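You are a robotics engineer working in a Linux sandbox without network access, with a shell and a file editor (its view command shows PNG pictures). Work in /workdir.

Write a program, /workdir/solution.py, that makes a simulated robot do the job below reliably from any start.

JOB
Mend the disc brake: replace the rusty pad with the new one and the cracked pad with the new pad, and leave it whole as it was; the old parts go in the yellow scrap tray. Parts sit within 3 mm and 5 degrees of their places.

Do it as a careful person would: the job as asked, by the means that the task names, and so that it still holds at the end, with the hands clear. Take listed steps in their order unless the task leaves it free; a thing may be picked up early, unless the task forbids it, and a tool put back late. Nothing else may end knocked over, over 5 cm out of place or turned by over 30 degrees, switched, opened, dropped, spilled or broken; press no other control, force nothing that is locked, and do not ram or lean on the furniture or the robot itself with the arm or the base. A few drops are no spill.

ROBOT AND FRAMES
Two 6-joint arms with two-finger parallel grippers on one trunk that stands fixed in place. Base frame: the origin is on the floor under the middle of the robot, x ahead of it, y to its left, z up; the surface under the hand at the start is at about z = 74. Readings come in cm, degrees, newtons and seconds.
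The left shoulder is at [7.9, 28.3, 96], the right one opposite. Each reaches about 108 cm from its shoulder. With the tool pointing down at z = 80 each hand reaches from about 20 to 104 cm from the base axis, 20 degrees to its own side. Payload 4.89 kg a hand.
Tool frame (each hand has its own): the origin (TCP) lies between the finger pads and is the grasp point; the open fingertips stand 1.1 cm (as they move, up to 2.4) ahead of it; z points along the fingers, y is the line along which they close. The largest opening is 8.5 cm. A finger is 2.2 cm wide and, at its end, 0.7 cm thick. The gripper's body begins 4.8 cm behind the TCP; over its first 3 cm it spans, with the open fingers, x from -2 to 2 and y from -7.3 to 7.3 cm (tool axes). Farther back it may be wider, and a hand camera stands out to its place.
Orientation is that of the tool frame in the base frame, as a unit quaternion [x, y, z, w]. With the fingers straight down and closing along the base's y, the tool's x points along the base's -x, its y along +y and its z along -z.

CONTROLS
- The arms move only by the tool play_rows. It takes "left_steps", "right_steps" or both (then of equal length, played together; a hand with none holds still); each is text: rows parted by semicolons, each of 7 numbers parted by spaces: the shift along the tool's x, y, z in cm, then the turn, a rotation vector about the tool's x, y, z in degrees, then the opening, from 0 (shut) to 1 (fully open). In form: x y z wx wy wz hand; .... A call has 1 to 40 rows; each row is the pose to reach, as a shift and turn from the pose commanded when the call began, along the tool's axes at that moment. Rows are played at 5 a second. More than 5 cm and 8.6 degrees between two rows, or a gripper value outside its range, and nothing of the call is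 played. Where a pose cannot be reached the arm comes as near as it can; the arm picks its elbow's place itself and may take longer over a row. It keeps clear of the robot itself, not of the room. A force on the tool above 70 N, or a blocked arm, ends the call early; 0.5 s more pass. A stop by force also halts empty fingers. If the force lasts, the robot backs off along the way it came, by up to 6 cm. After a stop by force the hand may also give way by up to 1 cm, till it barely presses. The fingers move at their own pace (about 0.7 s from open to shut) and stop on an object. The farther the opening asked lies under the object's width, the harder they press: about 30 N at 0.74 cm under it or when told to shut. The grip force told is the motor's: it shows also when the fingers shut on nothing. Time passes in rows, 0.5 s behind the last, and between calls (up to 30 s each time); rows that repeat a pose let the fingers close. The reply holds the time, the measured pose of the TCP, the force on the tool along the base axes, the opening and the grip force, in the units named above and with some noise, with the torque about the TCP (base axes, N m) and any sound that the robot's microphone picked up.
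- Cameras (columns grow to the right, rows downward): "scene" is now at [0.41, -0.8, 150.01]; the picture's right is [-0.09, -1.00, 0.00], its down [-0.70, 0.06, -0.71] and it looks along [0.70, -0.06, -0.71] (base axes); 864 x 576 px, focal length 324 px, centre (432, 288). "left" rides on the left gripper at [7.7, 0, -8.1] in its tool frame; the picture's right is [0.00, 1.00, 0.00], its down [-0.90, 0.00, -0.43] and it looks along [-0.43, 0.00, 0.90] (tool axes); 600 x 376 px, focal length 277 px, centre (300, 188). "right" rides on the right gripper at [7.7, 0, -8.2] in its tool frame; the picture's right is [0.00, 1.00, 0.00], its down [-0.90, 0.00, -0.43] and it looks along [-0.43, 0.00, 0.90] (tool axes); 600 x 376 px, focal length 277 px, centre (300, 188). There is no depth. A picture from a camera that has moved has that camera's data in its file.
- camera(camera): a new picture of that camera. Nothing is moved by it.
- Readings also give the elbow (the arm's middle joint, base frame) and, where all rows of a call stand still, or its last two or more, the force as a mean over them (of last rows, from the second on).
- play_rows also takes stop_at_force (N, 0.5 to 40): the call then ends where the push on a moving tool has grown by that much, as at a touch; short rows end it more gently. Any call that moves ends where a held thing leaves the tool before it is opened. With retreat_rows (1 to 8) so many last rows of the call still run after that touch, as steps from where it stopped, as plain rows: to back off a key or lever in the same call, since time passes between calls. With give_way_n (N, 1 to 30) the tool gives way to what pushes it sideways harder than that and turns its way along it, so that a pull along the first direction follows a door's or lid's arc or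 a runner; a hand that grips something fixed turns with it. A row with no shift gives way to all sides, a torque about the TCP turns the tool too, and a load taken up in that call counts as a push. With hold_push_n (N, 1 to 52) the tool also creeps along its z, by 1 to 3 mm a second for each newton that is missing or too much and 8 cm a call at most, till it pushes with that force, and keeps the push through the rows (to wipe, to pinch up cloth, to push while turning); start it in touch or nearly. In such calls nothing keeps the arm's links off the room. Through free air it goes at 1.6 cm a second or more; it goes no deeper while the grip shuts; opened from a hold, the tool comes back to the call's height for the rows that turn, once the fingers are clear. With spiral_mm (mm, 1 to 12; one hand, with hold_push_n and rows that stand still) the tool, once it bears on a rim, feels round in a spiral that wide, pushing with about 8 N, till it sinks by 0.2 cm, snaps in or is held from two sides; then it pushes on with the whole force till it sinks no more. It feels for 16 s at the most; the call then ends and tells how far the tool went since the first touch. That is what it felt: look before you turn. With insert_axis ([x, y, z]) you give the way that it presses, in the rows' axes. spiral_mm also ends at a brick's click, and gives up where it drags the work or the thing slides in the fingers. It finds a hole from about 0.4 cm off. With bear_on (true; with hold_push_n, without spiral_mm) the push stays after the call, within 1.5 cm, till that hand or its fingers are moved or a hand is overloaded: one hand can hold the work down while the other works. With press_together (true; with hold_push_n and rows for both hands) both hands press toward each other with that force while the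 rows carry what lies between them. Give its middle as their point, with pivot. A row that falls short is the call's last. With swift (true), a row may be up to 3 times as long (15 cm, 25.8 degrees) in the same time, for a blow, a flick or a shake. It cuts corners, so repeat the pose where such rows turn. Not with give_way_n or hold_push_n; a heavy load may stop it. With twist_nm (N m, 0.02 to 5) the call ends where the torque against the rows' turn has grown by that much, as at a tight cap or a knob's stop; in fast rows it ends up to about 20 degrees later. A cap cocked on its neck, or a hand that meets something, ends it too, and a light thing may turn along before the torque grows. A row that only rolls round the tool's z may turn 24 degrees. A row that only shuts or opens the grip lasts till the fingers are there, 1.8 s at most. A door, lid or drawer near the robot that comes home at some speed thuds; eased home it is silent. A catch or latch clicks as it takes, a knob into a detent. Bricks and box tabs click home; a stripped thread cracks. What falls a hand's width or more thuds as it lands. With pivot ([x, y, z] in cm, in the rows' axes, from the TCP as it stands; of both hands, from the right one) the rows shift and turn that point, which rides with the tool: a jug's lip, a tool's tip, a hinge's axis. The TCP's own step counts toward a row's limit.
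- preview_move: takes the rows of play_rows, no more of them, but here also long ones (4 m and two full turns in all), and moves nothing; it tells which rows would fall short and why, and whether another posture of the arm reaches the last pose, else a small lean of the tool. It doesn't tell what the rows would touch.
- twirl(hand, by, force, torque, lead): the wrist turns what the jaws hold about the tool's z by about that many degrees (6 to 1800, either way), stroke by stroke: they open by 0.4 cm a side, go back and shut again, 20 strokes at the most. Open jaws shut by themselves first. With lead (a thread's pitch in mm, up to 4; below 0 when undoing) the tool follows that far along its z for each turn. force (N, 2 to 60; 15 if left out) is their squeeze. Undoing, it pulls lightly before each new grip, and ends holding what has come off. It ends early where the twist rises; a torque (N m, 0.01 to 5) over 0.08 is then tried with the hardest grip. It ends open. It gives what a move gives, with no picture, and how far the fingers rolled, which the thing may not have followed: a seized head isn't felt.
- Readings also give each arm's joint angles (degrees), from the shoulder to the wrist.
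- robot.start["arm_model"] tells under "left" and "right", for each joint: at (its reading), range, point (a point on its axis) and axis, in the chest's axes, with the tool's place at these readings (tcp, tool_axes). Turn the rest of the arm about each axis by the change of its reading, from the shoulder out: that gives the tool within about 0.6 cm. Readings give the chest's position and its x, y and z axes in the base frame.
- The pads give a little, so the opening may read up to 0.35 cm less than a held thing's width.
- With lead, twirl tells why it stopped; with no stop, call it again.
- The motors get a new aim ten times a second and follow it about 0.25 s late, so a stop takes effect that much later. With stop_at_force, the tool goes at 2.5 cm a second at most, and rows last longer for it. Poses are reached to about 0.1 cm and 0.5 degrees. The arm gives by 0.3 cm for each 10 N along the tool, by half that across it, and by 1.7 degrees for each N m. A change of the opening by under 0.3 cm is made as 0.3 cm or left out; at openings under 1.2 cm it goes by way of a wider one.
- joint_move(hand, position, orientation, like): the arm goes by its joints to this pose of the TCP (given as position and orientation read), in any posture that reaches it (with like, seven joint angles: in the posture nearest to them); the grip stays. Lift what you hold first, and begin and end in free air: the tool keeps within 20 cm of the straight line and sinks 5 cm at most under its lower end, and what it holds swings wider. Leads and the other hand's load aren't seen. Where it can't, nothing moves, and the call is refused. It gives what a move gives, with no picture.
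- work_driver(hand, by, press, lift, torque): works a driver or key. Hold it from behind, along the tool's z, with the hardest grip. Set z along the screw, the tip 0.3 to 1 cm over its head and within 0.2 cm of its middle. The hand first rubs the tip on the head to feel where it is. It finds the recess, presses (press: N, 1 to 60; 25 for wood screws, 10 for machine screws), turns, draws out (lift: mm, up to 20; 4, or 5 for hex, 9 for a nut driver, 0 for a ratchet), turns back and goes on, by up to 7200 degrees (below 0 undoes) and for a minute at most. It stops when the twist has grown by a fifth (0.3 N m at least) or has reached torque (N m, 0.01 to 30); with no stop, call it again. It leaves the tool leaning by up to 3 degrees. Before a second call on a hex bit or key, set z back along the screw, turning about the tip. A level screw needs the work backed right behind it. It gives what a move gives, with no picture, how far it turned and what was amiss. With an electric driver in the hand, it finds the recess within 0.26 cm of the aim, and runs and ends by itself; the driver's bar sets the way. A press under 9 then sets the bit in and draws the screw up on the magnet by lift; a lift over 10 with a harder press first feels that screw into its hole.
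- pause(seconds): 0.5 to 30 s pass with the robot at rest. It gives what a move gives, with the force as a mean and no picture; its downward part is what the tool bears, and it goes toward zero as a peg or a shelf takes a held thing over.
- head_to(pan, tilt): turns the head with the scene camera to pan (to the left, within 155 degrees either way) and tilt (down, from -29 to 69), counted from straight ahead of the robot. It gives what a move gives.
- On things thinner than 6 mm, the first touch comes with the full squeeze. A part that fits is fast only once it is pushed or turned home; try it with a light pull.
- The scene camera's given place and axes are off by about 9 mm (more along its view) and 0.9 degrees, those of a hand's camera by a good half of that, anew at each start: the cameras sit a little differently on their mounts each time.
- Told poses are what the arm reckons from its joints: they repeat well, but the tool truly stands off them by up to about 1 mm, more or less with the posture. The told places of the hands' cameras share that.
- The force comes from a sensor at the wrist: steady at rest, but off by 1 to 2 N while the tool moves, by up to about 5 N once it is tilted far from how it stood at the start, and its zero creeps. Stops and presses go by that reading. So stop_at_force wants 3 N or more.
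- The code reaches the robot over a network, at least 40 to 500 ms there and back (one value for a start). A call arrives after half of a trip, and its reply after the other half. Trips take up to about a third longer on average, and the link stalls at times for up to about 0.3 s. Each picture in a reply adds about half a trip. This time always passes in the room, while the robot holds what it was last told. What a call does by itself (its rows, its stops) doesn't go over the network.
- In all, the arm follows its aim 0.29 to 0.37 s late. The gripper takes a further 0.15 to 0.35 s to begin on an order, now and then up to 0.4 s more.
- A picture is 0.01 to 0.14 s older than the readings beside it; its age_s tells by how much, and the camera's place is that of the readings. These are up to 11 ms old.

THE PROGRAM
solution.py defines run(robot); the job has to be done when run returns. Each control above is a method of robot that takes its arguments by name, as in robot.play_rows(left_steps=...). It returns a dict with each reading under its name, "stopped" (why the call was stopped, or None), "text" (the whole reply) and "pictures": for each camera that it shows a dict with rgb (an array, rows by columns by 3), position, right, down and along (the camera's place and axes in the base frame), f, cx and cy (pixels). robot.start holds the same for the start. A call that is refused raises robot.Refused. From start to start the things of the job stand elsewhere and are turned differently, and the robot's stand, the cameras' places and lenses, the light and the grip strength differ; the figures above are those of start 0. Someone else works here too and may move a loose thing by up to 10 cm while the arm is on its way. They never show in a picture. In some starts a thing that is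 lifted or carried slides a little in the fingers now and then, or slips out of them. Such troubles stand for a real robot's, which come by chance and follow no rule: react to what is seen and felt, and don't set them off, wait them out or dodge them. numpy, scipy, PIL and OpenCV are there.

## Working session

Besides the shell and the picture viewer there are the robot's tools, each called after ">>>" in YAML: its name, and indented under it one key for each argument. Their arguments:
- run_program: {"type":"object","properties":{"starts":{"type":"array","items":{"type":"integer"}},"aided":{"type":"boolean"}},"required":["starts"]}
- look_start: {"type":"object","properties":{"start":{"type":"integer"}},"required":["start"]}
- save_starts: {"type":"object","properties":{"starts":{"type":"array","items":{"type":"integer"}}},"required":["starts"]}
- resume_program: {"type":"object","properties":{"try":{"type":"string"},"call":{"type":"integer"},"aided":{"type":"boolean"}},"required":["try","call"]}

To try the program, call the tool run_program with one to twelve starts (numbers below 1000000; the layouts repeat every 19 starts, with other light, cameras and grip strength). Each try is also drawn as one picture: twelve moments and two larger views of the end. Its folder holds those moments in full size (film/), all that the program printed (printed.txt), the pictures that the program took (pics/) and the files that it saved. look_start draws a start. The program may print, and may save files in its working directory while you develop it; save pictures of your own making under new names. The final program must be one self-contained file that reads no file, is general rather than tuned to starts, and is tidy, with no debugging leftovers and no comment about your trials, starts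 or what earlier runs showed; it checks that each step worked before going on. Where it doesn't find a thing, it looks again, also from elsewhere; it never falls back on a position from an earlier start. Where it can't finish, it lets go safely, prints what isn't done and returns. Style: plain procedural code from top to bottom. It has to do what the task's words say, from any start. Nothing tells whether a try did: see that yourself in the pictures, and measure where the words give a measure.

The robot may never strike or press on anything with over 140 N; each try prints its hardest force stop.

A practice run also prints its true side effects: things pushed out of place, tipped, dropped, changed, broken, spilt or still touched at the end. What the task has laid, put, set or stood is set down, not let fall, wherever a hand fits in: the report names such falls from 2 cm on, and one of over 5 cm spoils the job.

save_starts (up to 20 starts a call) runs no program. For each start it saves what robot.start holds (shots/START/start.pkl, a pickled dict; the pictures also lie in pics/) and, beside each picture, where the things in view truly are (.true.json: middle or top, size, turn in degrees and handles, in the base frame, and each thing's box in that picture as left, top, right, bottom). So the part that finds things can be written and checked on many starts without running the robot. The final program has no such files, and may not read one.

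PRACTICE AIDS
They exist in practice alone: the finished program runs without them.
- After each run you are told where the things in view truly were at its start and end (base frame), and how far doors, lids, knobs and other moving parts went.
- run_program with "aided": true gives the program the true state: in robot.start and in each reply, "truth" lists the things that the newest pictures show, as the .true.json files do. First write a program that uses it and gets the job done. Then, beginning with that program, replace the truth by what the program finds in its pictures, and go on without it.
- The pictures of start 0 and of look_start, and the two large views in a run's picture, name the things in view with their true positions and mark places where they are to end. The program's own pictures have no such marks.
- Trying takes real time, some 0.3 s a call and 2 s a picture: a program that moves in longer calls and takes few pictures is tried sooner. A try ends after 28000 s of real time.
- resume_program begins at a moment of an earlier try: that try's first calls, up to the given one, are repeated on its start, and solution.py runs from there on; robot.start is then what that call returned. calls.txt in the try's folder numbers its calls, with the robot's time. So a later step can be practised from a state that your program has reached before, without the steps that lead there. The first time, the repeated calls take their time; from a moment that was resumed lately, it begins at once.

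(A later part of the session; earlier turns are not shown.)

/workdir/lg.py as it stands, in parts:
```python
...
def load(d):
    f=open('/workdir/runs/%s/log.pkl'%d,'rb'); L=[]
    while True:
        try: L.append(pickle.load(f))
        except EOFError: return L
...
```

```bash
cd /workdir; cat hooks.py x3.py tr.sh lg.py ed.py t5.py; ls; ls runs | tail -20
```

```text
# ======================= development hooks (not part of the final program)
import pickle as _pk, os as _os, traceback as _tb, time as _time
np.set_printoptions(suppress=True, linewidth=200, precision=2)
class _Tap:
    def __init__(s, robot, replay):
        s.real=robot; s.Refused=robot.Refused; s.n=0; s.f=open('log.pkl','wb'); s.old=[]; s.truth=None
        if replay:
            f=open(replay[0]+'/log.pkl','rb')
            for _ in range(replay[1]+1): s.old.append(_pk.load(f))
        s.start=s.old[0][2] if s.old else robot.start
        s.keep('start',{},s.start)
    def keep(s,name,kw,r):
        _pk.dump((name,kw,r),s.f); s.f.flush()
        t=r.get('truth')
        if t: s.truth=t.get('things',t) if isinstance(t,dict) else t
    def __getattr__(s,name):
        def call(**kw):
            s.n+=1
            if s.n<len(s.old):
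                if s.old[s.n][0]!=name or s.old[s.n][1]!=kw: _say('!! replay differs',name,s.old[s.n][0],always=True)
                r=s.old[s.n][2]
            else: r=getattr(s.real,name)(**kw)
            s.keep(name,kw,r); return r
        return call
_seen={}
_lines=open('trace.txt','w')
def _say(*a,always=False):
    r=state['robot']; t=' '.join(str(x) for x in ('#%d'%r.n,)+a)
    _lines.write(t+'\n'); _lines.flush()
    if always: print(t)
def _wrap(name,show=None,pre=False):
    f=globals()[name]
    def g(*a,**k):
        if pre: _say('==',name,*[x for x in a if isinstance(x,(str,int,float))],'t=%.0f'%state['reply']['clock'])
        try: r=f(*a,**k)
        except Trouble as e:
            if not getattr(e,'said',0): _say('TROUBLE in',name,e); e.said=1
            raise
        if show: _say(' ',name,show(r,*a,**k))
        return r
    globals()[name]=g
def _rel(hand):
    h=state['held'][hand]; P=tool(hand)@(h['at'] if h else np.eye(4))
    return '%s %s o%.2f F%s'%(hand[0],(inverse(state['places']['caliper'])@P)[:3,3].round(2),reading(hand,'opening'),load_on(hand,state['places']['caliper'])[0].round(1))
def _true(words):
    return '; '.join('%s %s %s %s'%(x['name'],x.get('centre'),x.get('yaw'),x.get('tilt')) for x in (state['robot'].truth or []) if any(w in x['name'] for w in words))
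def _install():
    G=globals()
    for n in STEPS_TRACED:
        if n in G: _wrap(n,pre=True)
    _wrap('scan',lambda r,name,*a:'%s %s'%(name,flat(state['places'][name])))
    _wrap('refine',lambda r,*a:'%s %.2f'%(flat(r[0]),r[1]))
    _wrap('sight',lambda r,v,name:'%s %s %s | %s'%(v['name'],name,r,_true([name[:4]]+(['new'] if name=='rack' else []))))
    _wrap('calibrate',lambda r,vs,p:'%s 0 %s'%(flat(r),state['mount'][vs[0]['name']]))
    _lk=G['look']
    def lk(name):
        v=_lk(name); h=state['held'].get(name); T=state['robot'].truth or []
        if h:
            P=inverse(tool(name)@h['at']); mid=centre(PARTS[h['kind']]['model'])
            for x in T:
                if 'centre' in x and x['name'].endswith(h['kind'].split()[-1]) and np.linalg.norm(apply(P,x['centre'])-mid)<4:
                    d=apply(P,x['centre'])-mid; _say('  inhand',x['name'],d.round(2),x['yaw'],x['tilt'],always=np.linalg.norm(d)>.35)
        for x in T:
            if x['name'] in ('red brake caliper','yellow scrap tray') and 'centre' in x:
                o=_seen.get(x['name']); _seen[x['name']]=np.array(x['centre'])
                if o is not None and np.linalg.norm(o-x['centre'])>.8: _say('MOVED',x['name'],o,x['centre'],always=True)
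        return v
    G['look']=lk
    _wrap('grasp',lambda r,h,*a,**k:_rel(h)+' grip %.0f'%reading(h,'finger_force'))
    _wrap('follow',lambda r,*a,**k:_rel('right'))
    _wrap('lower',lambda r,h,*a,**k:'%.2f'%r)
    _wrap('enter',lambda r,h,*a:'%s'%r[0])
    def _pose(kind,p):
        c=apply(p,centre(PARTS[kind]['model'])); T=[x for x in state['robot'].truth or [] if 'centre' in x and x['name'].endswith(kind.split()[-1])]
        T=min(T,key=lambda x:np.linalg.norm(c-x['centre'])) if T else None
        return '%s sl%.0f'%(c,180-slant(p))+(' err %.2f true %s tilt %s'%(np.linalg.norm(c-T['centre']),T['name'],T['tilt']) if T else '')
    _wrap('hunt',lambda r,v,kind,near,reach,*a:'%s n%d r%d %.2f %s'%(kind,len(v),reach,r[0],_pose(kind,r[1])))
    _wrap('feel_top',lambda r,*a:'%.2f'%r)
    _wrap('fetch',lambda r,*a:r)
    _wrap('plan_berth',lambda r,kind,*a:'%s w%.1f slant%.0f at %s sl%.0f'%(r[0],r[2],slant(r[3]@r[1]),r[3][:3,3],180-slant(r[3])))
    _wrap('close_on',lambda r,h,kind,place,grip,lead,w:'%s %s w%.1f slant%.0f o%.2f off %s'%(r is not None,h,w,slant(place@grip),reading(h,'opening'),(tool(h)-place@grip)[:3,3]))
    _mv=G['move']
    def mv(hand,goal,step=4.0,guard=None,rest=2):
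        r=_mv(hand,goal,step,guard,rest)
        if guard or step<.22: _say('    move',_rel(hand),'T',load_on(hand,state['places']['caliper'])[1].round(2),'' if r else 'STOP')
        return r
    G['move']=mv
    if 'EXTRA' in G: EXTRA()
STEPS_TRACED='survey calibrate_hand locate steady pull_pin lay_pin take_pin push_pin press_pin carry_out recover fetch fetch_pin find_part pick_up pick_pin put_away withdraw'.split()
_run=run
def run(robot):
    _install(); t=_time.time()
    try: _run(_Tap(robot,REPLAY))
    except Exception as e:
        _say('ENDED BY',_tb.format_exc()[-900:],always=True)
    _say('end t=%.0f real %.0f'%(state['reply']['clock'],_time.time()-t),always=True)

# dev only: let parts go 1-9 s after a lift, as a slip would
DROP={'pin':.25,'spring':.6,'old pad':.5,'new pad':.6}
_sim={'at':None,'rng':None,'step':None,'done':set()}
def EXTRA():
    G=globals(); lo=G['lift_out']; pl=G['play']; co=G['carry_out']; tp=G['take_pin']; pp=G['pull_pin']
    def arm(hand,a,b):
        if _sim['rng'] is None: _sim['rng']=np.random.default_rng(int(state['robot'].start['pictures']['scene']['rgb'].sum()))
        if _sim['step'] in _sim['done']: return
        _sim['done'].add(_sim['step'])
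        u,t=_sim['rng'].random(),_sim['rng'].uniform(a,b)
        if u<DROP[state['held'][hand]['kind']]: _sim['at']=(hand,state['reply']['clock']+t)
    def co2(name,*a): _sim['step']=name; _sim['at']=None; return co(name,*a)
    def lo2(hand,zero,h): arm(hand,3,13); return lo(hand,zero,h)
    def tp2(side): tp(side); arm('right',0,10)
    def pp2(*a): pp(*a); arm('right',0,8)
    def pl2(hand,rows,**o):
        at=_sim['at']
        if at and at[0]==hand and state['held'][hand]:
            k=int((at[1]-state['reply']['clock'])*5)
            if k<len(rows):
                k=max(k,0); _sim['at']=None; rows=(list(rows)+[rows[-1]]*4)[:k+4][:40]; op=min(1,(reading(hand,'opening')+.9)/8.5)
                text=';'.join(' '.join('%.4f'%v for v in (*r,0 if i<k else op)) for i,r in enumerate(rows))
                state['reply']=state['robot'].play_rows(**{hand+'_steps':text},**o)
                _say('SIMDROP',state['held'][hand]['kind'],(tool(hand)@state['held'][hand]['at'])[:3,3],always=True)
                state['reply']=state['robot'].play_rows(**{hand+'_steps':';'.join(['0 0 0 0 0 0 %.3f'%op]*4)})
                return pl(hand,[np.zeros(6)]*6)
        return pl(hand,rows,**o)
    G.update(carry_out=co2,lift_out=lo2,take_pin=tp2,pull_pin=pp2,play=pl2)
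#!/bin/sh
# sh tr.sh run from to
awk -v a=$2 -v b=${3:-9999} '{n=substr($1,2)+0; if(n>=a&&n<=b)print}' /workdir/runs/$1/trace.txt | sed -E 's/ +/ /g; s/\| .*//' | cut -c1-130
import pickle,sys
def load(d):
    f=open('/workdir/runs/%s/log.pkl'%d,'rb'); L=[]
    while True:
        try: L.append(pickle.load(f))
        except EOFError: return L
if __name__=='__main__':
    L=load(sys.argv[1])
    for i in range(int(sys.argv[2]),min(len(L),int(sys.argv[3])+1)):
        n,kw,r=L[i]; h='left' if 'left_steps' in kw else 'right'
        if n!='play_rows': print(i,n,kw); continue
        rows=kw[h+'_steps'].split(';')
        print(i,h[0],len(rows),' '.join('%.2f'%float(x) for x in rows[-1].split()),{k:v for k,v in kw.items() if 'steps' not in k} or '','->',r[h+'_position'],r.get(h+'_mean force',r[h+'_force']),r[h+'_opening'],r[h+'_joint angles'] if len(sys.argv)>4 else '',r['stopped'] or '',[l for l in r['text'].split('\n') if not l.startswith(('left','right','chest','head','clock','stopped'))] or '')
def sub(f,a,b):
    f='/workdir/src/'+f if '/' not in f and f[1]=='_' else f
    s=open(f).read(); assert s.count(a)==1,(f,a,s.count(a))
    open(f,'w').write(s.replace(a,b))
def between(f,a,b,new):
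    f='/workdir/src/'+f if '/' not in f and f[1]=='_' else f
    s=open(f).read(); i=s.index(a); j=s.index(b,i) if b else len(s)
    open(f,'w').write(s[:i]+new+s[j:])
from dev import *
import sys
_choose=choose
last={}
def choose(options,what):
    seen=[]
    def tap():
        for o in options: seen.append(o); yield o
    c=_choose(tap(),what)
    o=[o for o in seen if o[0] is c][0]; last['m']='(e%d g%.1f)'%(ease(o[1],o[2]),o[3]); return c
import dev; dev.choose=choose
def hp(g):
    z=g[:3,2]; return '%+d/%d'%(round(split(g)[1]),round(np.degrees(np.arccos(-z[2]))))
for s in range(19):
    setup(s); state['bench']=state['places']['rack']; t=time.time(); o=str(s)
    def T(f,fmt):
        try: r=f(); return ' '+fmt(r)+last['m']
        except Trouble as e: return ' FAIL:'+str(e)[34:]
    o+=T(lambda:pin_lean(1),lambda r:'pin%d'%r)
    for side in SIDES: o+=T(lambda:groove(side),lambda r:restock('block',state['stock']['block']+[r[0]]) or 'gr%d/%d/%.1f'%(r[0][0,0],r[1],r[2]))
    o+=T(plan_spring,lambda r:state['places'].update(spring=r[2]) or 'spr '+r[0][0]+hp(r[1])+'%s'%(inverse(state['bench'])@r[2])[:2,3].round())
    for side in (1,-1):
        o+=T(lambda:plan_scrap(side),lambda r:state['places'].update({'old pad':state['places']['tray']@laid_in_tray(*r[2],90)}) or 'old '+r[0][0]+hp(r[1])+'q%d s%d t%d'%(*r[2][:2],r[3]))
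        o+=T(lambda:plan_fit('new pad',side),lambda r:restock('rack',[k for k in state['stock']['rack'] if k is not r[2]]) or 'new '+r[0][0]+hp(r[3]))
    o+=T(lambda:plan_fit('spring',0),lambda r:'spr '+r[0][0]+hp(r[3]))
    print(o,'%.1fs'%(time.time()-t))
chk1.py
crop.py
dd.py
dev.py
drops.pkl
e1.py
e10.py
e2.py
e3.py
e4.py
e5.py
e6.py
e7.py
e8.py
e9.py
ed.py
ev.sh
fit0.py
fnd.py
found_new.pkl
found_spr.pkl
good.pkl
hooks.py
kin.py
lay.py
lg.py
lib0.py
lib1.py
mk.sh
mont.py
o1.txt
o2.txt
pics
reach.py
reach2.py
res.npy
runs
shots
sightings.pkl
solution.py
src
src_022
src_026
src_027
start0
summ.py
t1.py
t10.py
t11.py
t12.py
t13.py
t14.py
t15.py
t16.py
t17.py
t18.py
t19.py
t2.py
t20.py
t21.py
t3.py
t4.py
t5.py
t6.py
t7.py
t8.py
t8a.py
t9.py
tools.py
tr.sh
v
var.py
x0.npy
x1.py
x2.py
x3.py
026_start38
026_start39
026_start40
026_start42
026_start44
026_start45
026_start47
026_start49
026_start51
026_start53
027_start57
027_start58
027_start61
027_start62
027_start64
027_start65
027_start68
027_start69
027_start72
027_start74
```

```bash
cd /workdir; cat dev.py lay.py; python t5.py 2>&1 | cut -c1-260
```

```text
import pickle, glob, time, json, types
from PIL import Image
from tools import tile
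import lay
for f in sorted(glob.glob('/workdir/src/*.py')): exec(compile(open(f).read(),f,'exec'))
np.set_printoptions(suppress=True,linewidth=200,precision=2)
def reset():
    state['mount']={n:np.zeros(6) for n in ('left','right','scene')}
reset()
def lv(f,cam=None):
    r=pickle.load(open(f,'rb')); cam=cam or list(r['pictures'])[0]
    o=r.get('readings',r).get(cam+'_opening',8.5)
    v=make_view(cam,r['pictures'][cam],o); v['raw']=r['pictures'][cam]['rgb']; v['truth']=r.get('truth'); return v
def draw(v,model,place,s=2,span=1.5,crop=None):
    im=cv2.resize(v['raw'],None,fx=s,fy=s,interpolation=cv2.INTER_CUBIC)
    P,O,C=outline(model,apply(inverse(place),camera_place(v)[:3,3]),.3)
    pp=project(v,apply(place,P))
    for q in pp: cv2.circle(im,(int((q[0]*s-.5)*16),int((q[1]*s-.5)*16)),10,(255,0,255),-1,cv2.LINE_AA,4)
    f=borders(v,model,place,span)
    for q in f[1]: cv2.circle(im,(int((q[0]*s-.5)*16),int((q[1]*s-.5)*16)),12,(0,255,0),-1,cv2.LINE_AA,4)
    if crop:
        c=((pp.min(0)+pp.max(0))/2*s).astype(int); c=np.clip(c,crop,np.array(im.shape[1::-1])-crop); im=im[c[1]-crop:c[1]+crop,c[0]-crop:c[0]+crop]
    return im
def setup(s):
    L=lay.layout(s); begin(types.SimpleNamespace(start=L['start'])); rk=L['rack']
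    state['places'].update(caliper=on_table(*L['cal']),rack=on_table(*rk,0),block=on_table(rk[0]-10.5,rk[1]-31,0),tray=on_table(*L['tray']))
    return L
import lg
def views(d):
    L=lg.load(d); out={}; last=L[0][2]
    for i,(n,kw,r) in enumerate(L):
        if n=='camera':
            c=kw['camera']; v=make_view(c,r['pictures'][c],last.get(c+'_opening',0)); v['raw']=r['pictures'][c]['rgb']; v['truth']=r.get('truth'); v['reply']=last; out[i]=v
        elif 'left_position' in r: last=r
    return out
import re
def mounts(d):
    m=[np.array(x.split('[')[2].split(']')[0].split(),float) for x in open('/workdir/runs/%s/trace.txt'%d) if re.match(r'#\d+ +calibrate ',x)]
    state['mount']['left'],state['mount']['right']=m[0],m[-1]
from tools import *
import glob
def layout(s):
    t=[]
    for f in glob.glob('shots/%d/pics/*.true.json'%s):
        x=json.load(open(f)); t+=x.get('things',x) if isinstance(x,dict) else x
    st=pickle.load(open('shots/%d/start.pkl'%s,'rb'))
    g=lambda n:list({tuple(x.get('centre',x.get('top'))[:2]):x for x in t if x['name']==n}.values())
    rk=np.mean([x['centre'] for x in g('new pad')],0)
    c=g('red brake caliper')[0]; a=(g('pad spring')[0]['yaw']+90)
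    tr=g('yellow scrap tray'); tr=(*tr[0].get('centre',tr[0].get('top'))[:2],tr[0]['yaw']+90) if tr else None
    return dict(cal=(*c['centre'][:2],a),rack=tuple(rk[:2].round(1).tolist()),tray=tr,leaf=[(*x['centre'][:2],x['yaw'],x['size']) for x in g('brake leaflet')],foot=c['foot_top_z'],start=st)
if __name__=='__main__':
    ims=[]
    for s in range(19):
        L=layout(s); st=L.pop('start'); print(s,L,st['chest position'])
        rk=L['rack']
        ims.append(rect(st['pictures']['scene'],frame(rk[0]-10.5,rk[1]-31,-90),2,76,(-14,14),(-12,12),10,100))
    tile(ims,5,'v/a.png')
0 pin20(e68 g5.5) gr1/15/0.0(e62 g0.8) gr1/15/0.0(e61 g0.8) spr l-90/0[-13.   0.](e60 g1.7) old r+90/25q0 s-1 t30(e34 g1.4) new l-90/15(e62 g7.0) old r-90/25q0 s1 t30(e44 g2.2) new l+90/15(e61 g3.7) spr l-90/0(e60 g1.7) 0.3s
1 pin20(e34 g3.8) gr1/15/0.0(e62 g0.8) gr1/22/0.0(e62 g0.6) spr l-90/0[-13.   0.](e44 g1.7) old l-90/25q1 s-1 t55(e32 g1.1) new l-90/15(e60 g7.3) old l+90/35q1 s1 t55(e29 g0.7) new l+90/15(e53 g5.2) spr l-90/0(e44 g1.7) 2.1s
2 pin20(e67 g4.7) gr1/15/0.0(e61 g0.8) gr1/15/0.0(e61 g0.8) spr l-90/0[-13.   0.](e46 g1.7) old r+90/35q0 s-1 t30(e41 g1.8) new l-90/15(e40 g7.3) old r-90/25q0 s1 t55(e33 g2.2) new l+90/15(e41 g4.4) spr l-90/0(e46 g1.7) 1.3s
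3 pin20(e57 g5.8) gr1/15/0.0(e58 g0.8) gr1/15/0.0(e58 g0.8) spr l-90/0[-13.   0.](e37 g1.7) old r+90/25q0 s-1 t30(e43 g1.4) new l-90/15(e53 g7.3) old r+90/25q0 s1 t30(e38 g1.4) new l+90/15(e46 g7.3) spr l-90/0(e37 g1.7) 0.3s
4 pin20(e59 g5.9) gr-1/-15/0.0(e57 g0.8) gr-1/-22/0.6(e53 g0.6) spr l-90/0[-13.   0.](e34 g1.7) old r+90/25q0 s-1 t30(e37 g1.4) new l-90/15(e49 g7.3) old r-90/25q0 s1 t30(e41 g2.2) new l+90/15(e42 g7.3) spr l-90/0(e34 g1.7) 0.4s
5 pin20(e48 g6.7) gr1/6/0.0(e59 g0.7) gr1/6/0.0(e59 g0.6) spr l-90/8[-13.   0.](e36 g1.5) old r+90/35q0 s-1 t30(e28 g1.8) new l-90/15(e48 g7.2) old l+90/15q0 s1 t55(e34 g0.7) new l+90/15(e37 g7.3) spr l-90/8(e36 g1.5) 2.4s
6 pin20(e67 g4.7) gr1/15/0.0(e61 g0.8) gr1/15/0.0(e61 g0.8) spr l-90/0[-13.   0.](e42 g1.7) old r+90/35q0 s-1 t30(e41 g1.8) new l-90/15(e37 g7.2) old r-90/25q2 s-1 t30(e29 g2.2) new l+90/15(e38 g5.8) spr l-90/0(e42 g1.7) 0.6s
7 pin20(e54 g4.9) gr1/15/0.0(e63 g0.8) gr1/15/0.0(e63 g0.7) spr l-90/0[-13.   0.](e43 g1.7) old r+90/45q0 s-1 t30(e32 g2.1) new l-90/15(e44 g7.3) old l+90/25q0 s1 t55(e40 g1.4) new l+90/15(e43 g6.8) spr l-90/0(e43 g1.7) 1.3s
8 pin20(e77 g4.7) gr1/15/0.0(e58 g0.8) gr1/15/0.0(e58 g0.8) spr r+90/0[-13.   0.](e42 g1.7) old r+90/25q0 s-1 t30(e46 g1.4) new r+90/35(e35 g5.7) old r-90/25q2 s-1 t30(e42 g2.2) new r-90/25(e38 g3.0) spr r+90/0(e42 g1.7) 0.9s
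9 pin20(e63 g4.7) gr1/15/0.0(e63 g0.8) gr1/15/0.0(e63 g0.8) spr l-90/0[-13.   0.](e40 g1.7) old r+90/35q0 s-1 t30(e41 g1.8) new l+90/15(e45 g6.6) old r-90/25q0 s1 t30(e40 g2.2) new l-90/15(e46 g2.9) spr l-90/0(e40 g1.7) 0.6s
10 pin20(e67 g5.3) gr1/15/0.0(e62 g0.8) gr1/15/0.0(e61 g0.8) spr l-90/0[-13.   0.](e58 g1.7) old r+90/25q2 s-1 t30(e42 g1.4) new l-90/15(e62 g7.2) old r-90/25q2 s1 t30(e43 g2.2) new l+90/15(e60 g6.2) spr l-90/0(e58 g1.7) 0.4s
11 pin20(e48 g6.2) gr1/15/0.0(e60 g0.8) gr1/15/0.0(e60 g0.8) spr l-90/0[-13.   0.](e28 g1.7) old l-90/25q0 s-1 t55(e36 g2.2) new l-90/15(e48 g7.1) old l+90/25q0 s1 t68(e32 g1.4) new l+90/15(e40 g7.1) spr l-90/0(e28 g1.7) 3.3s
12 pin20(e61 g6.7) gr1/15/0.0(e58 g0.8) gr1/15/0.0(e58 g0.8) spr l-90/15[-13.   0.](e33 g1.4) old r+90/25q2 s-1 t30(e43 g1.4) new l-90/15(e32 g7.3) old r-90/25q2 s1 t30(e43 g2.2) new l+90/25(e35 g4.7) spr l-90/15(e33 g1.4) 0.9s
13 pin20(e64 g5.9) gr1/15/0.0(e63 g0.8) gr1/15/0.0(e63 g0.8) spr l-90/0[-13.   0.](e59 g1.7) old r+90/25q0 s-1 t30(e42 g1.4) new l-90/15(e65 g7.3) old r-90/25q2 s-1 t30(e43 g2.2) new l+90/15(e62 g7.3) spr l-90/0(e59 g1.7) 0.3s
14 pin20(e64 g4.7) gr1/15/0.0(e60 g0.8) gr1/15/0.0(e60 g0.8) spr l-90/0[-13.   0.](e44 g1.7) old r+90/25q0 s-1 t30(e34 g1.4) new l-90/15(e33 g7.3) old r-90/25q2 s-1 t30(e42 g2.2) new l+90/15(e29 g5.7) spr l-90/0(e44 g1.7) 0.3s
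15 pin20(e47 g6.7) gr1/15/0.0(e61 g0.8) gr1/15/0.0(e61 g0.8) spr l-90/8[-13.   0.](e35 g1.5) old l-90/25q0 s-1 t55(e28 g2.2) new l-90/15(e40 g7.1) old l+90/15q0 s1 t68(e26 g0.7) new l+90/15(e34 g6.6) spr l-90/8(e35 g1.5) 3.1s
16 pin20(e61 g4.7) gr1/15/0.0(e63 g0.8) gr1/15/0.0(e63 g0.8) spr l-90/0[-13.   0.](e60 g1.7) old r+90/35q0 s-1 t30(e32 g1.8) new l-90/15(e53 g7.3) old r-90/25q0 s1 t30(e28 g2.2) new l+90/15(e52 g4.2) spr l-90/0(e60 g1.7) 0.5s
17 pin20(e60 g6.7) gr1/15/0.0(e60 g0.8) gr1/15/0.0(e60 g0.8) spr l-90/8[-13.   0.](e29 g1.5) old r+90/35q0 s-1 t30(e32 g1.8) new l-90/15(e35 g7.2) old r-90/25q0 s1 t30(e28 g2.2) new l+90/15(e28 g7.3) spr l-90/8(e29 g1.5) 0.9s
18 pin20(e59 g6.7) gr1/15/0.0(e60 g0.8) gr1/15/0.0(e60 g0.8) spr l-90/0[-13.   0.](e43 g1.7) old r+90/35q2 s-1 t30(e31 g1.8) new l-90/15(e53 g6.7) old r-90/35q2 s1 t30(e36 g2.4) new l+90/15(e49 g3.3) spr l-90/0(e43 g1.7) 0.7s
```

```bash
cd /workdir; cat runs/027_start61/printed.txt; grep -v "refine\|follow\|move " runs/027_start61/trace.txt | sed -E 's/ +/ /g; s/\| .*//' | cut -c1-130 | head -150; ls runs/027_start61 runs/027_start61/film
```

```text
#123   inhand pad pin [-0.07  0.54 -0.09] 2.0 89
#156 SIMDROP old pad [ 70.84 -17.26  87.12]
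put the first old pad in the tray: the old pad slipped out of the fingers
#220 SIMDROP new pad [81.51 25.75 87.06]
fit the first new pad: the new pad slipped out of the fingers
#277 SIMDROP old pad [ 75.92 -10.55  87.13]
put the second old pad in the tray: the old pad slipped out of the fingers
#458 SIMDROP spring [82.82  3.03 86.87]
put back the spring: the spring slipped out of the fingers
#488   inhand pad pin [-0.07  0.59  0.34] 40.0 96
put back the second pin: the pin doesn't go home
while fetching the pin: the pin can't be gripped
put back the second pin: the pin slipped out of the fingers
while fetching the pin: the pin can't be gripped where it lies
put back the second pin: the pin slipped out of the fingers
#774   inhand pad pin [ 0.23  0.08 -0.41] -176.0 90
put back the second pin: the pin doesn't find its hole
#840   inhand pad pin [-0.19 -0.13 -0.34] 1.0 91
put back the second pin: the pin can't be gripped
not done: put back the second pin; put back the first pin
#899 end t=2851 real 2679
#0 == survey t=0
#3 scan caliper [84.89 1.51 4.82]
#3 scan rack [84.76 21.2 0. ]
#3 scan block [72.96 -9.89 0. ]
#3 scan tray [ 71.89 -21.6 -1.63]
#3 == calibrate_hand left t=6
#3 == locate left caliper t=6
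#5 sight left caliper True 
#18 calibrate [82.7 3.03 5.6 ] 0 [ 0.08 -0.55 0.28 -0.05 -0.33 0.47]
#18 == locate left rack t=44
#20 sight left rack True 
#21 == calibrate_hand right t=58
#21 == locate right caliper t=58
#23 sight right caliper True 
#36 calibrate [82.61 2.95 5.61] 0 [ 0.12 0.03 -0.62 -0.53 0.04 -0.3 ]
#36 == locate right tray t=94
#38 sight right tray True 
#38 == locate right block t=101
#40 sight right block True 
#41 == carry_out take out the first pin pin -1 ready t=111
#41 == pull_pin -1 t=111
#41 == steady -1 -1 t=111
#44 sight left caliper True 
#51 sight right caliper True 
#54 close_on True right w1.2 slant36 o1.19 off [-0.03 -0.01 0.01]
#54 grasp r [-2.01 -3.4 8.42] o1.19 F[-0.5 1.3 1.2] grip 40
#71 == lay_pin -1 t=197
#79 inhand pad pin [ 0.04 0.05 -0.08] -1.0 91
#79 sight right block True 
#81 lower 0.06
#83 == carry_out take out the second pin pin 1 ready t=238
#83 == pull_pin 1 t=238
#83 == steady 1 -1 t=238
#87 sight left caliper True 
#94 sight right caliper True 
#97 close_on True right w1.2 slant36 o1.19 off [ 0.01 -0.01 0.03]
#97 grasp r [ 2.03 -3.41 8.44] o1.19 F[-0.4 1.3 0.3] grip 40
#115 == lay_pin 1 t=329
#123 inhand pad pin [-0.07 0.54 -0.09] 2.0 89
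#123 sight right block True 
#125 lower 0.57
#127 == carry_out take out the spring spring 0 ready t=369
#132 sight left caliper True 
#135 close_on True left w1.4 slant0 o1.40 off [ 0.01 0.01 -0.03]
#135 grasp l [-0. 0. 7.75] o1.40 F[ 0.6 -0.8 0.3] grip 40
#142 lower -0.04
#144 == carry_out put the first old pad in the tray old pad 1 ready t=420
#149 sight right caliper True 
#152 close_on True right w1.8 slant25 o1.78 off [-0.04 -0.03 -0. ]
#152 grasp r [-0.02 1.87 2.8 ] o1.78 F[-0.3 0.9 1.4] grip 39
#156 SIMDROP old pad [ 70.84 -17.26 87.12]
#158 == recover old pad 1 t=462
#158 == fetch old pad 1 True t=462
#159 == locate right tray t=466
#161 sight right tray True 
#161 == find_part old pad t=470
#168 hunt old pad n3 r7 0.45 [72.06 -9.44 78.4 ] sl147 err 15.64 true cracked pad tilt 0
#175 hunt old pad n3 r20 0.77 [ 98.47 -12.08 74.7 ] sl90 err 0.19 true rusty pad tilt 90
#182 hunt old pad n3 r3 1.11 [ 98.34 -12.2 74.7 ] sl90 err 0.20 true rusty pad tilt 90
#182 == pick_up old pad t=543
#182 plan_berth right w6.2 slant30 at [ 73.06 -15.64 75.55] sl90
#188 close_on True right w6.2 slant30 o6.19 off [-0.07 0.01 0.04]
#188 == put_away right t=578
#191 plan_berth right w6.2 slant30 at [ 73.06 -15.64 75.55] sl90
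#197 lower 0.05
#199 fetch None
#199 == fetch old pad 1 False t=623
#201 == locate right tray t=628
#203 sight right tray True 
#203 == find_part old pad t=633
#210 hunt old pad n3 r7 1.03 [ 73.12 -19.98 75.31] sl92 err 0.28 true rusty pad tilt 90
#210 fetch ready
#210 == carry_out fit the first new pad new pad 1 seated t=653
#214 sight left rack True 
#217 close_on True left w1.8 slant15 o1.78 off [-0.07 0.02 -0. ]
#217 grasp l [ 1.09 22.92 0.58] o1.78 F[-0.6 -0.5 0.6] grip 40
#220 SIMDROP new pad [81.51 25.75 87.06]
#222 == recover new pad 1 t=693
#222 == fetch new pad 1 True t=693
#222 == find_part new pad t=693
#230 hunt new pad n3 r7 1.04 [81.72 25.32 79.03] sl1 err 0.20 true new pad tilt 0
#230 fetch ready
#233 sight left rack True 
#236 close_on True left w1.8 slant15 o1.78 off [ 0.02 -0.03 0.05]
#236 grasp l [ 1.3 22.89 0.63] o1.78 F[-1.6 -0.6 -0. ] grip 40
#241 inhand new pad [-0. 0.06 0.06] 97.0 1
#241 sight left caliper True 
#248 enter [[ 1. -0.09 0. 82.58]
 [ 0.09 1. 0. 4.15]
 [ 0. 0. 1. 76.8 ]
 [ 0. 0. 0. 1. ]]
#261 sight left caliper True 
#265 lower -0.02
#266 feel_top -0.02
#266 == carry_out put the second old pad in the tray old pad -1 ready t=830
#270 sight right caliper True 
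#273 close_on True right w1.8 slant25 o1.78 off [ 0.04 -0.04 -0.02]
#273 grasp r [ 0.07 -1.87 2.78] o1.78 F[-0.5 0.5 1.3] grip 40
#277 SIMDROP old pad [ 75.92 -10.55 87.13]
#279 == recover old pad -1 t=871
#279 == fetch old pad -1 True t=871
#280 == locate right tray t=874
#282 sight right tray True 
#282 == find_part old pad t=879
#289 hunt old pad n3 r7 0.79 [81.12 -4.9 78.19] sl148 err 0.21 true cracked pad tilt 146
#296 hunt old pad n3 r20 0.65 [81.1 -4.93 78.3 ] sl147 err 0.32 true cracked pad tilt 146
#303 hunt old pad n3 r3 0.77 [81.08 -4.79 78.06] sl147 err 0.06 true cracked pad tilt 146
#303 hunt old pad n3 r20 0.53 [81.14 -2.97 81.23] sl28 err 3.71 true cracked pad tilt 146
#310 hunt old pad n3 r3 0.76 [81.09 -4.8 78.05] sl147 err 0.05 true cracked pad tilt 146
#317 hunt old pad n3 r20 0.49 [ 72.69 -19.74 76.59] sl91 err 1.55 true rusty pad tilt 90
#324 hunt old pad n3 r3 0.61 [ 72.77 -20.14 76.54] sl91 err 1.52 true rusty pad tilt 90
#324 hunt old pad n3 r20 0.43 [ 72.37 -16.78 77.06] sl82 err 3.67 true rusty pad tilt 90
#331 hunt old pad n3 r20 0.34 [107.38 -3.75 74.7 ] sl90 err 26.50 true cracked pad tilt 146
#340 hunt old pad n3 r20 0.37 [72.22 3.59 81.31] sl14 err 10.32 true new pad tilt 0
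#348 hunt old pad n3 r20 0.41 [ 71.73 -19.05 79.45] sl51 err 4.62 true rusty pad tilt 90
#356 hunt old pad n3 r20 0.29 [107.27 -2.32 74.7 ] sl90 err 26.45 true new pad tilt 0
#364 hunt old pad n3 r20 0.35 [ 85.45 -47.72 74.7 ] sl90 err 30.54 true rusty pad tilt 90
#372 hunt old pad n3 r20 0.35 [77.48 23.38 78.11] sl155 err 5.57 true new pad tilt 0
#379 hunt old pad n3 r20 0.29 [101.99 32.45 74.7 ] sl90 err 24.55 true new pad tilt 0
#379 == pick_up old pad t=1249
#379 plan_berth right w6.2 slant40 at [ 62.46 -20.25 76.15] sl90
#386 close_on True right w6.2 slant18 o6.19 off [0.04 0.04 0.04]
#386 == put_away right t=1288
#389 plan_berth right w6.2 slant40 at [ 62.46 -20.25 76.15] sl90
#395 lower -0.04
#397 fetch None
#397 == fetch old pad -1 False t=1335
#399 == locate right tray t=1340
#401 sight right tray True 
#401 == find_part old pad t=1343
#408 hunt old pad n3 r7 0.93 [ 66.86 -20.31 75.96] sl78 err 0.07 true cracked pad tilt 79
#408 fetch ready
#408 == carry_out fit the second new pad new pad -1 seated t=1363
#412 sight left rack True 
#415 close_on True left w1.8 slant15 o1.78 off [-0.05 0.01 -0. ]
#415 grasp l [ 0.47 16.14 0.58] o1.78 F[ 0.2 -0.9 -0.4] grip 40
#420 inhand new pad [ 0.01 -0.17 -0.01] -85.0 0
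#420 sight left caliper True 
#428 enter [[-1. 0.09 0. 82.82]
 [-0.09 -1. 0. 1.76]
 [ 0. 0. 1. 76.8 ]
 [ 0. 0. 0. 1. ]]
#440 sight left caliper True 
#444 lower -0.09
#445 feel_top -0.09
#445 == carry_out put back the spring spring 0 seated t=1476
#449 sight left spring True 
#452 close_on True left w1.4 slant0 o1.40 off [ 0.04 0.02 -0.1 ]
#452 grasp l [-12.12 20.76 -0.1 ] o1.40 F[ 0.6 -1.6 0.7] grip 40
#457 inhand pad spring [-0.02 0.08 0.05] -84.0 1
runs/027_start61:
calls.txt
film
film.png
log.pkl
pics
printed.txt
solution.py
trace.txt

runs/027_start61/film:
00_0s.png
01_52s.png
02_144s.png
03_228s.png
04_460s.png
05_707s.png
06_970s.png
07_1202s.png
08_1645s.png
09_2029s.png
10_2631s.png
11_2851s.png
```

```bash
cd /workdir; sh tr.sh 027_start61 83 127; sh tr.sh 027_start61 475 560 | grep -v refine
```

```text
#83 == carry_out take out the second pin pin 1 ready t=238
#83 == pull_pin 1 t=238
#83 == steady 1 -1 t=238
#87 refine [82.73 2.99 5.55] 0.91
#87 refine [82.73 2.99 5.54] 0.91
#87 sight left caliper True 
#89 move l [ 3.05 0.6 11.72] o0.00 F[0.1 0.6 2.2] T [ 0.04 -0.01 -0.02] STOP
#94 refine [82.61 2.92 5.64] 0.90
#94 refine [82.61 2.92 5.64] 0.90
#94 sight right caliper True 
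#96 move r [ 1.5 -5.67 9.84] o2.55 F[-0.3 1.3 0.2] T [-0.1 -0.09 -0.11] 
#97 close_on True right w1.2 slant36 o1.19 off [ 0.01 -0.01 0.03]
#97 grasp r [ 2.03 -3.41 8.44] o1.19 F[-0.4 1.3 0.3] grip 40
#98 follow r [ 2.02 -3.41 8.44] o1.19 F[0.7 4. 0.3]
#99 follow r [ 2.03 -3.41 8.44] o1.19 F[-0.5 6.2 0.3]
#100 follow r [ 2.03 -3.41 8.44] o1.19 F[ 1.2 10.7 0.3]
#101 follow r [ 2.01 -3.41 8.45] o1.19 F[ 1.8 12.8 0.3]
#102 follow r [ 1.99 -3.43 8.47] o1.19 F[ 1.2 16.9 0.3]
#103 follow r [ 2.01 -3.44 8.48] o1.19 F[ 0.1 19.5 0.3]
#104 follow r [ 1.99 -3.63 8.44] o1.19 F[-0.1 18.6 0.3]
#105 follow r [ 2. -4.13 8.49] o1.19 F[ 1.1 18.9 0.4]
#106 follow r [ 1.98 -4.66 8.51] o1.15 F[-0.1 18.9 0.4]
#107 follow r [ 1.99 -5.1 8.5 ] o1.15 F[-0.5 19.1 0.6]
#108 follow r [ 2.01 -5.66 8.52] o1.15 F[-0.5 19.7 0.2]
#109 follow r [ 1.99 -6.14 8.52] o1.15 F[-0.7 19.2 -0.2]
#110 follow r [ 1.96 -6.67 8.52] o1.15 F[-0.5 19.2 0.2]
#111 follow r [ 2.03 -7.65 8.53] o1.15 F[-1. 10.1 0.1]
#112 follow r [ 2.05 -8.43 8.53] o1.15 F[-1. 1.5 0.3]
#113 follow r [ 2.05 -9.61 8.51] o1.15 F[-0.5 1.7 0.3]
#114 follow r [ 2.04 -10.82 8.51] o1.15 F[-0.2 1.3 0.3]
#115 follow r [ 2.07 -12.05 8.49] o1.15 F[-0.2 1.2 -0.1]
#115 == lay_pin 1 t=329
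#123 inhand pad pin [-0.07 0.54 -0.09] 2.0 89
#123 refine [71.02 -8.52 -0.28] 0.80
#123 refine [71.02 -8.52 -0.26] 0.81
#123 sight right block True 
#125 move r [-10.28 -7.01 2.47] o1.15 F[ 1.2 -0.4 0.5] T [ 0.08 0.28 -0.09] STOP
#125 lower 0.57
#127 == carry_out take out the spring spring 0 ready t=369
#475 move r [-11.06 -5.52 4.24] o2.59 F[ 1.6 -0.9 1. ] T [ 0.23 0.28 -0.05] STOP
#477 close_on True right w1.2 slant37 o1.15 off [0.02 0.03 0.61]
#477 grasp r [-10.45 -7.19 2.52] o1.15 F[ 1.4 -2.1 0.5] grip 40
#478 == push_pin 1 t=1575
#478 == steady 1 1 t=1575
#482 sight left caliper True 
#484 move l [ 3.07 0.6 11.71] o0.00 F[ 0.3 -0.9 1.7] T [ 0.22 -0.06 0.04] STOP
#488 inhand pad pin [-0.07 0.59 0.34] 40.0 96
#488 sight right caliper True 
#491 follow r [ 2.04 -10.59 8.5 ] o1.15 F[-0.5 1.2 1.4]
#492 follow r [ 2.05 -10.6 8.52] o1.15 F[-1. -7.8 0.9]
#495 follow r [ 2. -10.59 8.3 ] o1.15 F[-1.1 1.1 1.2]
#496 follow r [ 2.06 -10.58 8.25] o1.15 F[-0.3 -7.5 0.6]
#499 follow r [ 2. -10.66 8.76] o1.15 F[-0.2 0.9 0.6]
#500 follow r [ 1.96 -10.25 8.8 ] o1.15 F[-0.3 0.7 1.4]
#501 follow r [ 2.03 -9.86 8.83] o1.15 F[-0.2 0.7 1.3]
#502 follow r [ 2. -9.46 8.87] o1.15 F[-0.2 0.9 0.8]
#503 follow r [ 2.04 -9.06 8.86] o1.15 F[-0.3 1.4 1.4]
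#504 follow r [ 2.04 -8.65 8.89] o1.15 F[0.3 0.8 0.2]
#505 follow r [ 2. -8.2 8.92] o1.15 F[0.3 0.9 0.8]
#506 follow r [ 2.05 -7.83 8.95] o1.15 F[-0.1 1. 0.6]
#507 follow r [ 2.03 -7.44 8.91] o1.15 F[-0.3 1.1 0.3]
#508 follow r [ 2.03 -7.08 8.94] o1.15 F[-0.6 0.8 1.5]
#509 follow r [ 1.98 -6.62 8.95] o1.15 F[0.2 1. 1.5]
#510 follow r [ 1.96 -6.26 8.98] o1.15 F[0. 0.9 1.1]
#511 follow r [ 2.03 -5.86 8.99] o1.15 F[0.3 0.3 1.9]
#512 follow r [ 1.98 -5.47 9.04] o1.15 F[-0.7 -0.1 2.4]
#513 follow r [ 2.03 -5.06 9.07] o1.15 F[0.2 0.5 0.9]
#516 follow r [ 2.05 -10.6 8.07] o1.15 F[-0.1 0.8 0.8]
#517 follow r [ 2.04 -10.21 7.99] o1.15 F[-0.4 1.7 0.9]
#518 follow r [ 2.01 -9.82 7.99] o1.15 F[0.1 1. 0.3]
#519 follow r [ 1.99 -9.46 8.04] o1.15 F[-0. 1.2 0.6]
#520 follow r [ 1.99 -9. 7.97] o1.15 F[0.4 0.6 0.9]
#521 follow r [ 2.07 -8.67 8.02] o1.15 F[-0.1 1. 1.2]
#522 follow r [ 2.02 -8.21 8.02] o1.15 F[-0.2 0.8 0.8]
#523 follow r [ 2. -7.79 8. ] o1.15 F[0.4 0.6 1.5]
#524 follow r [ 2. -7.44 7.97] o1.15 F[0.5 0.6 2.1]
#525 follow r [ 2.04 -7.07 8.03] o1.15 F[0. 0.3 1.9]
#526 follow r [ 2.03 -6.62 8.06] o1.15 F[0.6 0.2 2.9]
#527 follow r [ 2. -6.26 8.06] o1.15 F[ 0.2 -0.2 2.1]
#528 follow r [ 2. -5.86 8.12] o1.19 F[ 0.5 -1. 3.4]
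#529 follow r [ 2.03 -5.43 8.17] o1.19 F[-0.1 -2.2 3.8]
#530 follow r [ 2.06 -5.18 8.19] o1.15 F[ 1.6 -2.8 3.9]
#531 follow r [ 2.08 -4.86 8.27] o1.15 F[ 0.4 -6.4 4.6]
#532 follow r [ 2.11 -4.86 8.28] o1.15 F[ -2.2 -12.9 4.8]
#533 follow r [ 2.1 -4.84 8.28] o1.15 F[ -0.5 -21.8 4.4]
#533 == press_pin 1 t=1714
#537 move r [ 1.57 -7.3 10.02] o0.00 F[-0.3 0.7 1.5] T [-0.18 -0.04 -0.09] 
#538 move r [ 1.51 -7.03 9.98] o0.00 F[0. 0.7 1.2] T [-0.11 -0.03 -0.08] 
#539 move r [ 1.57 -6.66 10.01] o0.00 F[0.2 0.9 1.2] T [-0.13 0.03 -0.06] 
#540 move r [ 1.54 -6.31 10.02] o0.00 F[0.1 0.3 1.4] T [-0.07 0.02 -0.03] 
#541 move r [ 1.6 -6. 10.05] o0.00 F[-0.4 0.6 1. ] T [-0.11 -0.09 -0.11] 
#542 TROUBLE in press_pin the pin doesn't go home
#542 == recover pin 1 t=1737
#542 == fetch_pin 1 t=1737
#542 == pull_pin 1 1.7763568394002505e-15 t=1737
#542 == steady 1 -1 t=1737
#547 sight left caliper True 
#549 move l [ 3.08 0.59 11.73] o0.00 F[ 0.1 -0.8 1.5] T [ 0.2 -0.04 0.03] STOP
#554 sight right caliper True 
#556 move r [ 1.46 -5.67 9.81] o2.59 F[-0. 0.6 0.8] T [-0.08 -0.01 -0.06] 
#559 close_on False right w1.2 slant36 o2.59 off [ 0.28 -3.02 -0. ]
```

View /workdir/runs/027_start61/film/03_228s.png

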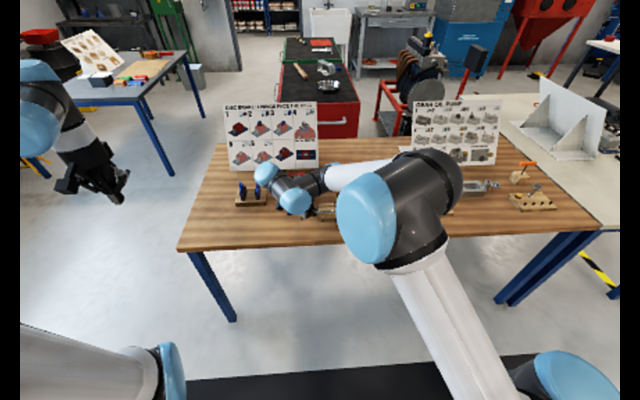

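```bash
cd /workdir; cat > t22.py <<'E'
import lg,sys
L=lg.load(sys.argv[1])
for i in range(int(sys.argv[2]),int(sys.argv[3])):
    n,kw,r=L[i]
    if n=='camera' and r.get('truth'):
        t=r['truth']; t=t.get('things',t) if isinstance(t,dict) else t
        print(i,kw,[(x['centre'],x['yaw'],x['tilt']) for x in t if 'pin' in x['name'] and 'centre' in x and x['name'].startswith('pad')])
E
python t22.py 027_start61 70 135; python t22.py 027_start61 465 490; ls runs/027_start61/pics | head -5; python lg.py 027_start61 123 127;  python lg.py 027_start61 471 477
```

```text
79 {'camera': 'right'} [([68.9, -7.8, 84.8], -1.0, 91), ([84.7, 2.5, 82.4], -84.0, 90)]
87 {'camera': 'left'} [([69.0, -7.7, 75.9], 0.0, 90), ([84.7, 2.5, 82.4], -84.0, 90)]
94 {'camera': 'right'} [([69.0, -7.7, 75.9], 0.0, 90), ([84.7, 2.5, 82.4], -88.0, 90)]
123 {'camera': 'right'} [([69.0, -7.7, 75.9], 0.0, 90), ([73.1, -8.2, 84.8], 2.0, 89)]
132 {'camera': 'left'} [([69.0, -7.7, 75.9], 0.0, 90), ([72.9, -8.1, 76.7], -10.0, 96)]
473 {'camera': 'right'} [([69.0, -7.7, 75.9], 0.0, 90), ([72.9, -8.1, 76.7], -10.0, 96)]
482 {'camera': 'left'} [([69.0, -7.7, 75.9], 0.0, 90), ([53.1, -46.0, 103.2], 154.0, 66)]
488 {'camera': 'right'} [([69.0, -7.7, 75.9], 0.0, 90), ([85.3, -2.1, 96.6], 40.0, 96)]
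000_left.json
000_left.png
000_right.json
000_right.png
000_scene.json
123 camera {'camera': 'right'}
124 r 6 3.41 -2.74 5.99 0.09 -0.40 0.33 0.00  -> [72.51, -2.88, 78.89] [1.69, -0.28, -0.12] 1.15   
125 r 24 1.12 -0.93 1.89 0.47 -0.31 0.16 0.00 {'stop_at_force': 3} -> [72.5, -2.79, 77.88] [1.2, -0.3, 0.5] 1.15  stopped in row 13 (right hand): the force on the tool changed by as much as was asked; the commanded pose now lies on the row's line, as far along as the tool got 
126 r 6 0.00 0.00 0.00 0.00 0.00 0.00 0.29  -> [72.52, -2.81, 78.02] [1.25, -1.47, 2.56] 2.48   
127 r 7 0.00 -0.00 -4.00 -0.00 -0.00 -0.00 0.29  -> [71.17, -0.77, 81.11] [1.2, -0.8, -0.1] 2.48   
471 r 25 -22.41 42.36 16.75 6.18 -39.98 92.81 0.30  -> [72.3, -3.55, 90.19] [2.0, -1.3, 0.7] 2.59   
472 r 5 1.58 -1.29 2.69 -0.11 0.09 -0.09 0.30  -> [72.28, -3.5, 86.79] [1.76, -1.11, 0.95] 2.59   
473 camera {'camera': 'right'}
474 r 9 2.71 -2.25 4.83 -0.10 -0.25 -0.07 0.30  -> [72.27, -3.51, 80.8] [1.94, -1.2, 0.96] 2.59   
475 r 13 1.35 -1.12 2.42 -0.10 -0.25 -0.07 0.30 {'stop_at_force': 6} -> [72.29, -3.53, 78.24] [1.7, -0.7, 1.0] 2.59  stopped in row 10 (right hand): the force on the tool changed by as much as was asked; the commanded pose now lies on the row's line, as far along as the tool got 
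476 r 6 -0.09 0.07 -0.16 -0.00 -0.00 0.00 0.30  -> [72.28, -3.51, 78.44] [1.57, -1.98, 0.56] 2.59   
477 r 6 0.00 0.00 0.00 0.00 0.00 0.00 0.00  -> [72.28, -3.51, 78.43] [1.55, -1.93, 0.52] 1.15   
```

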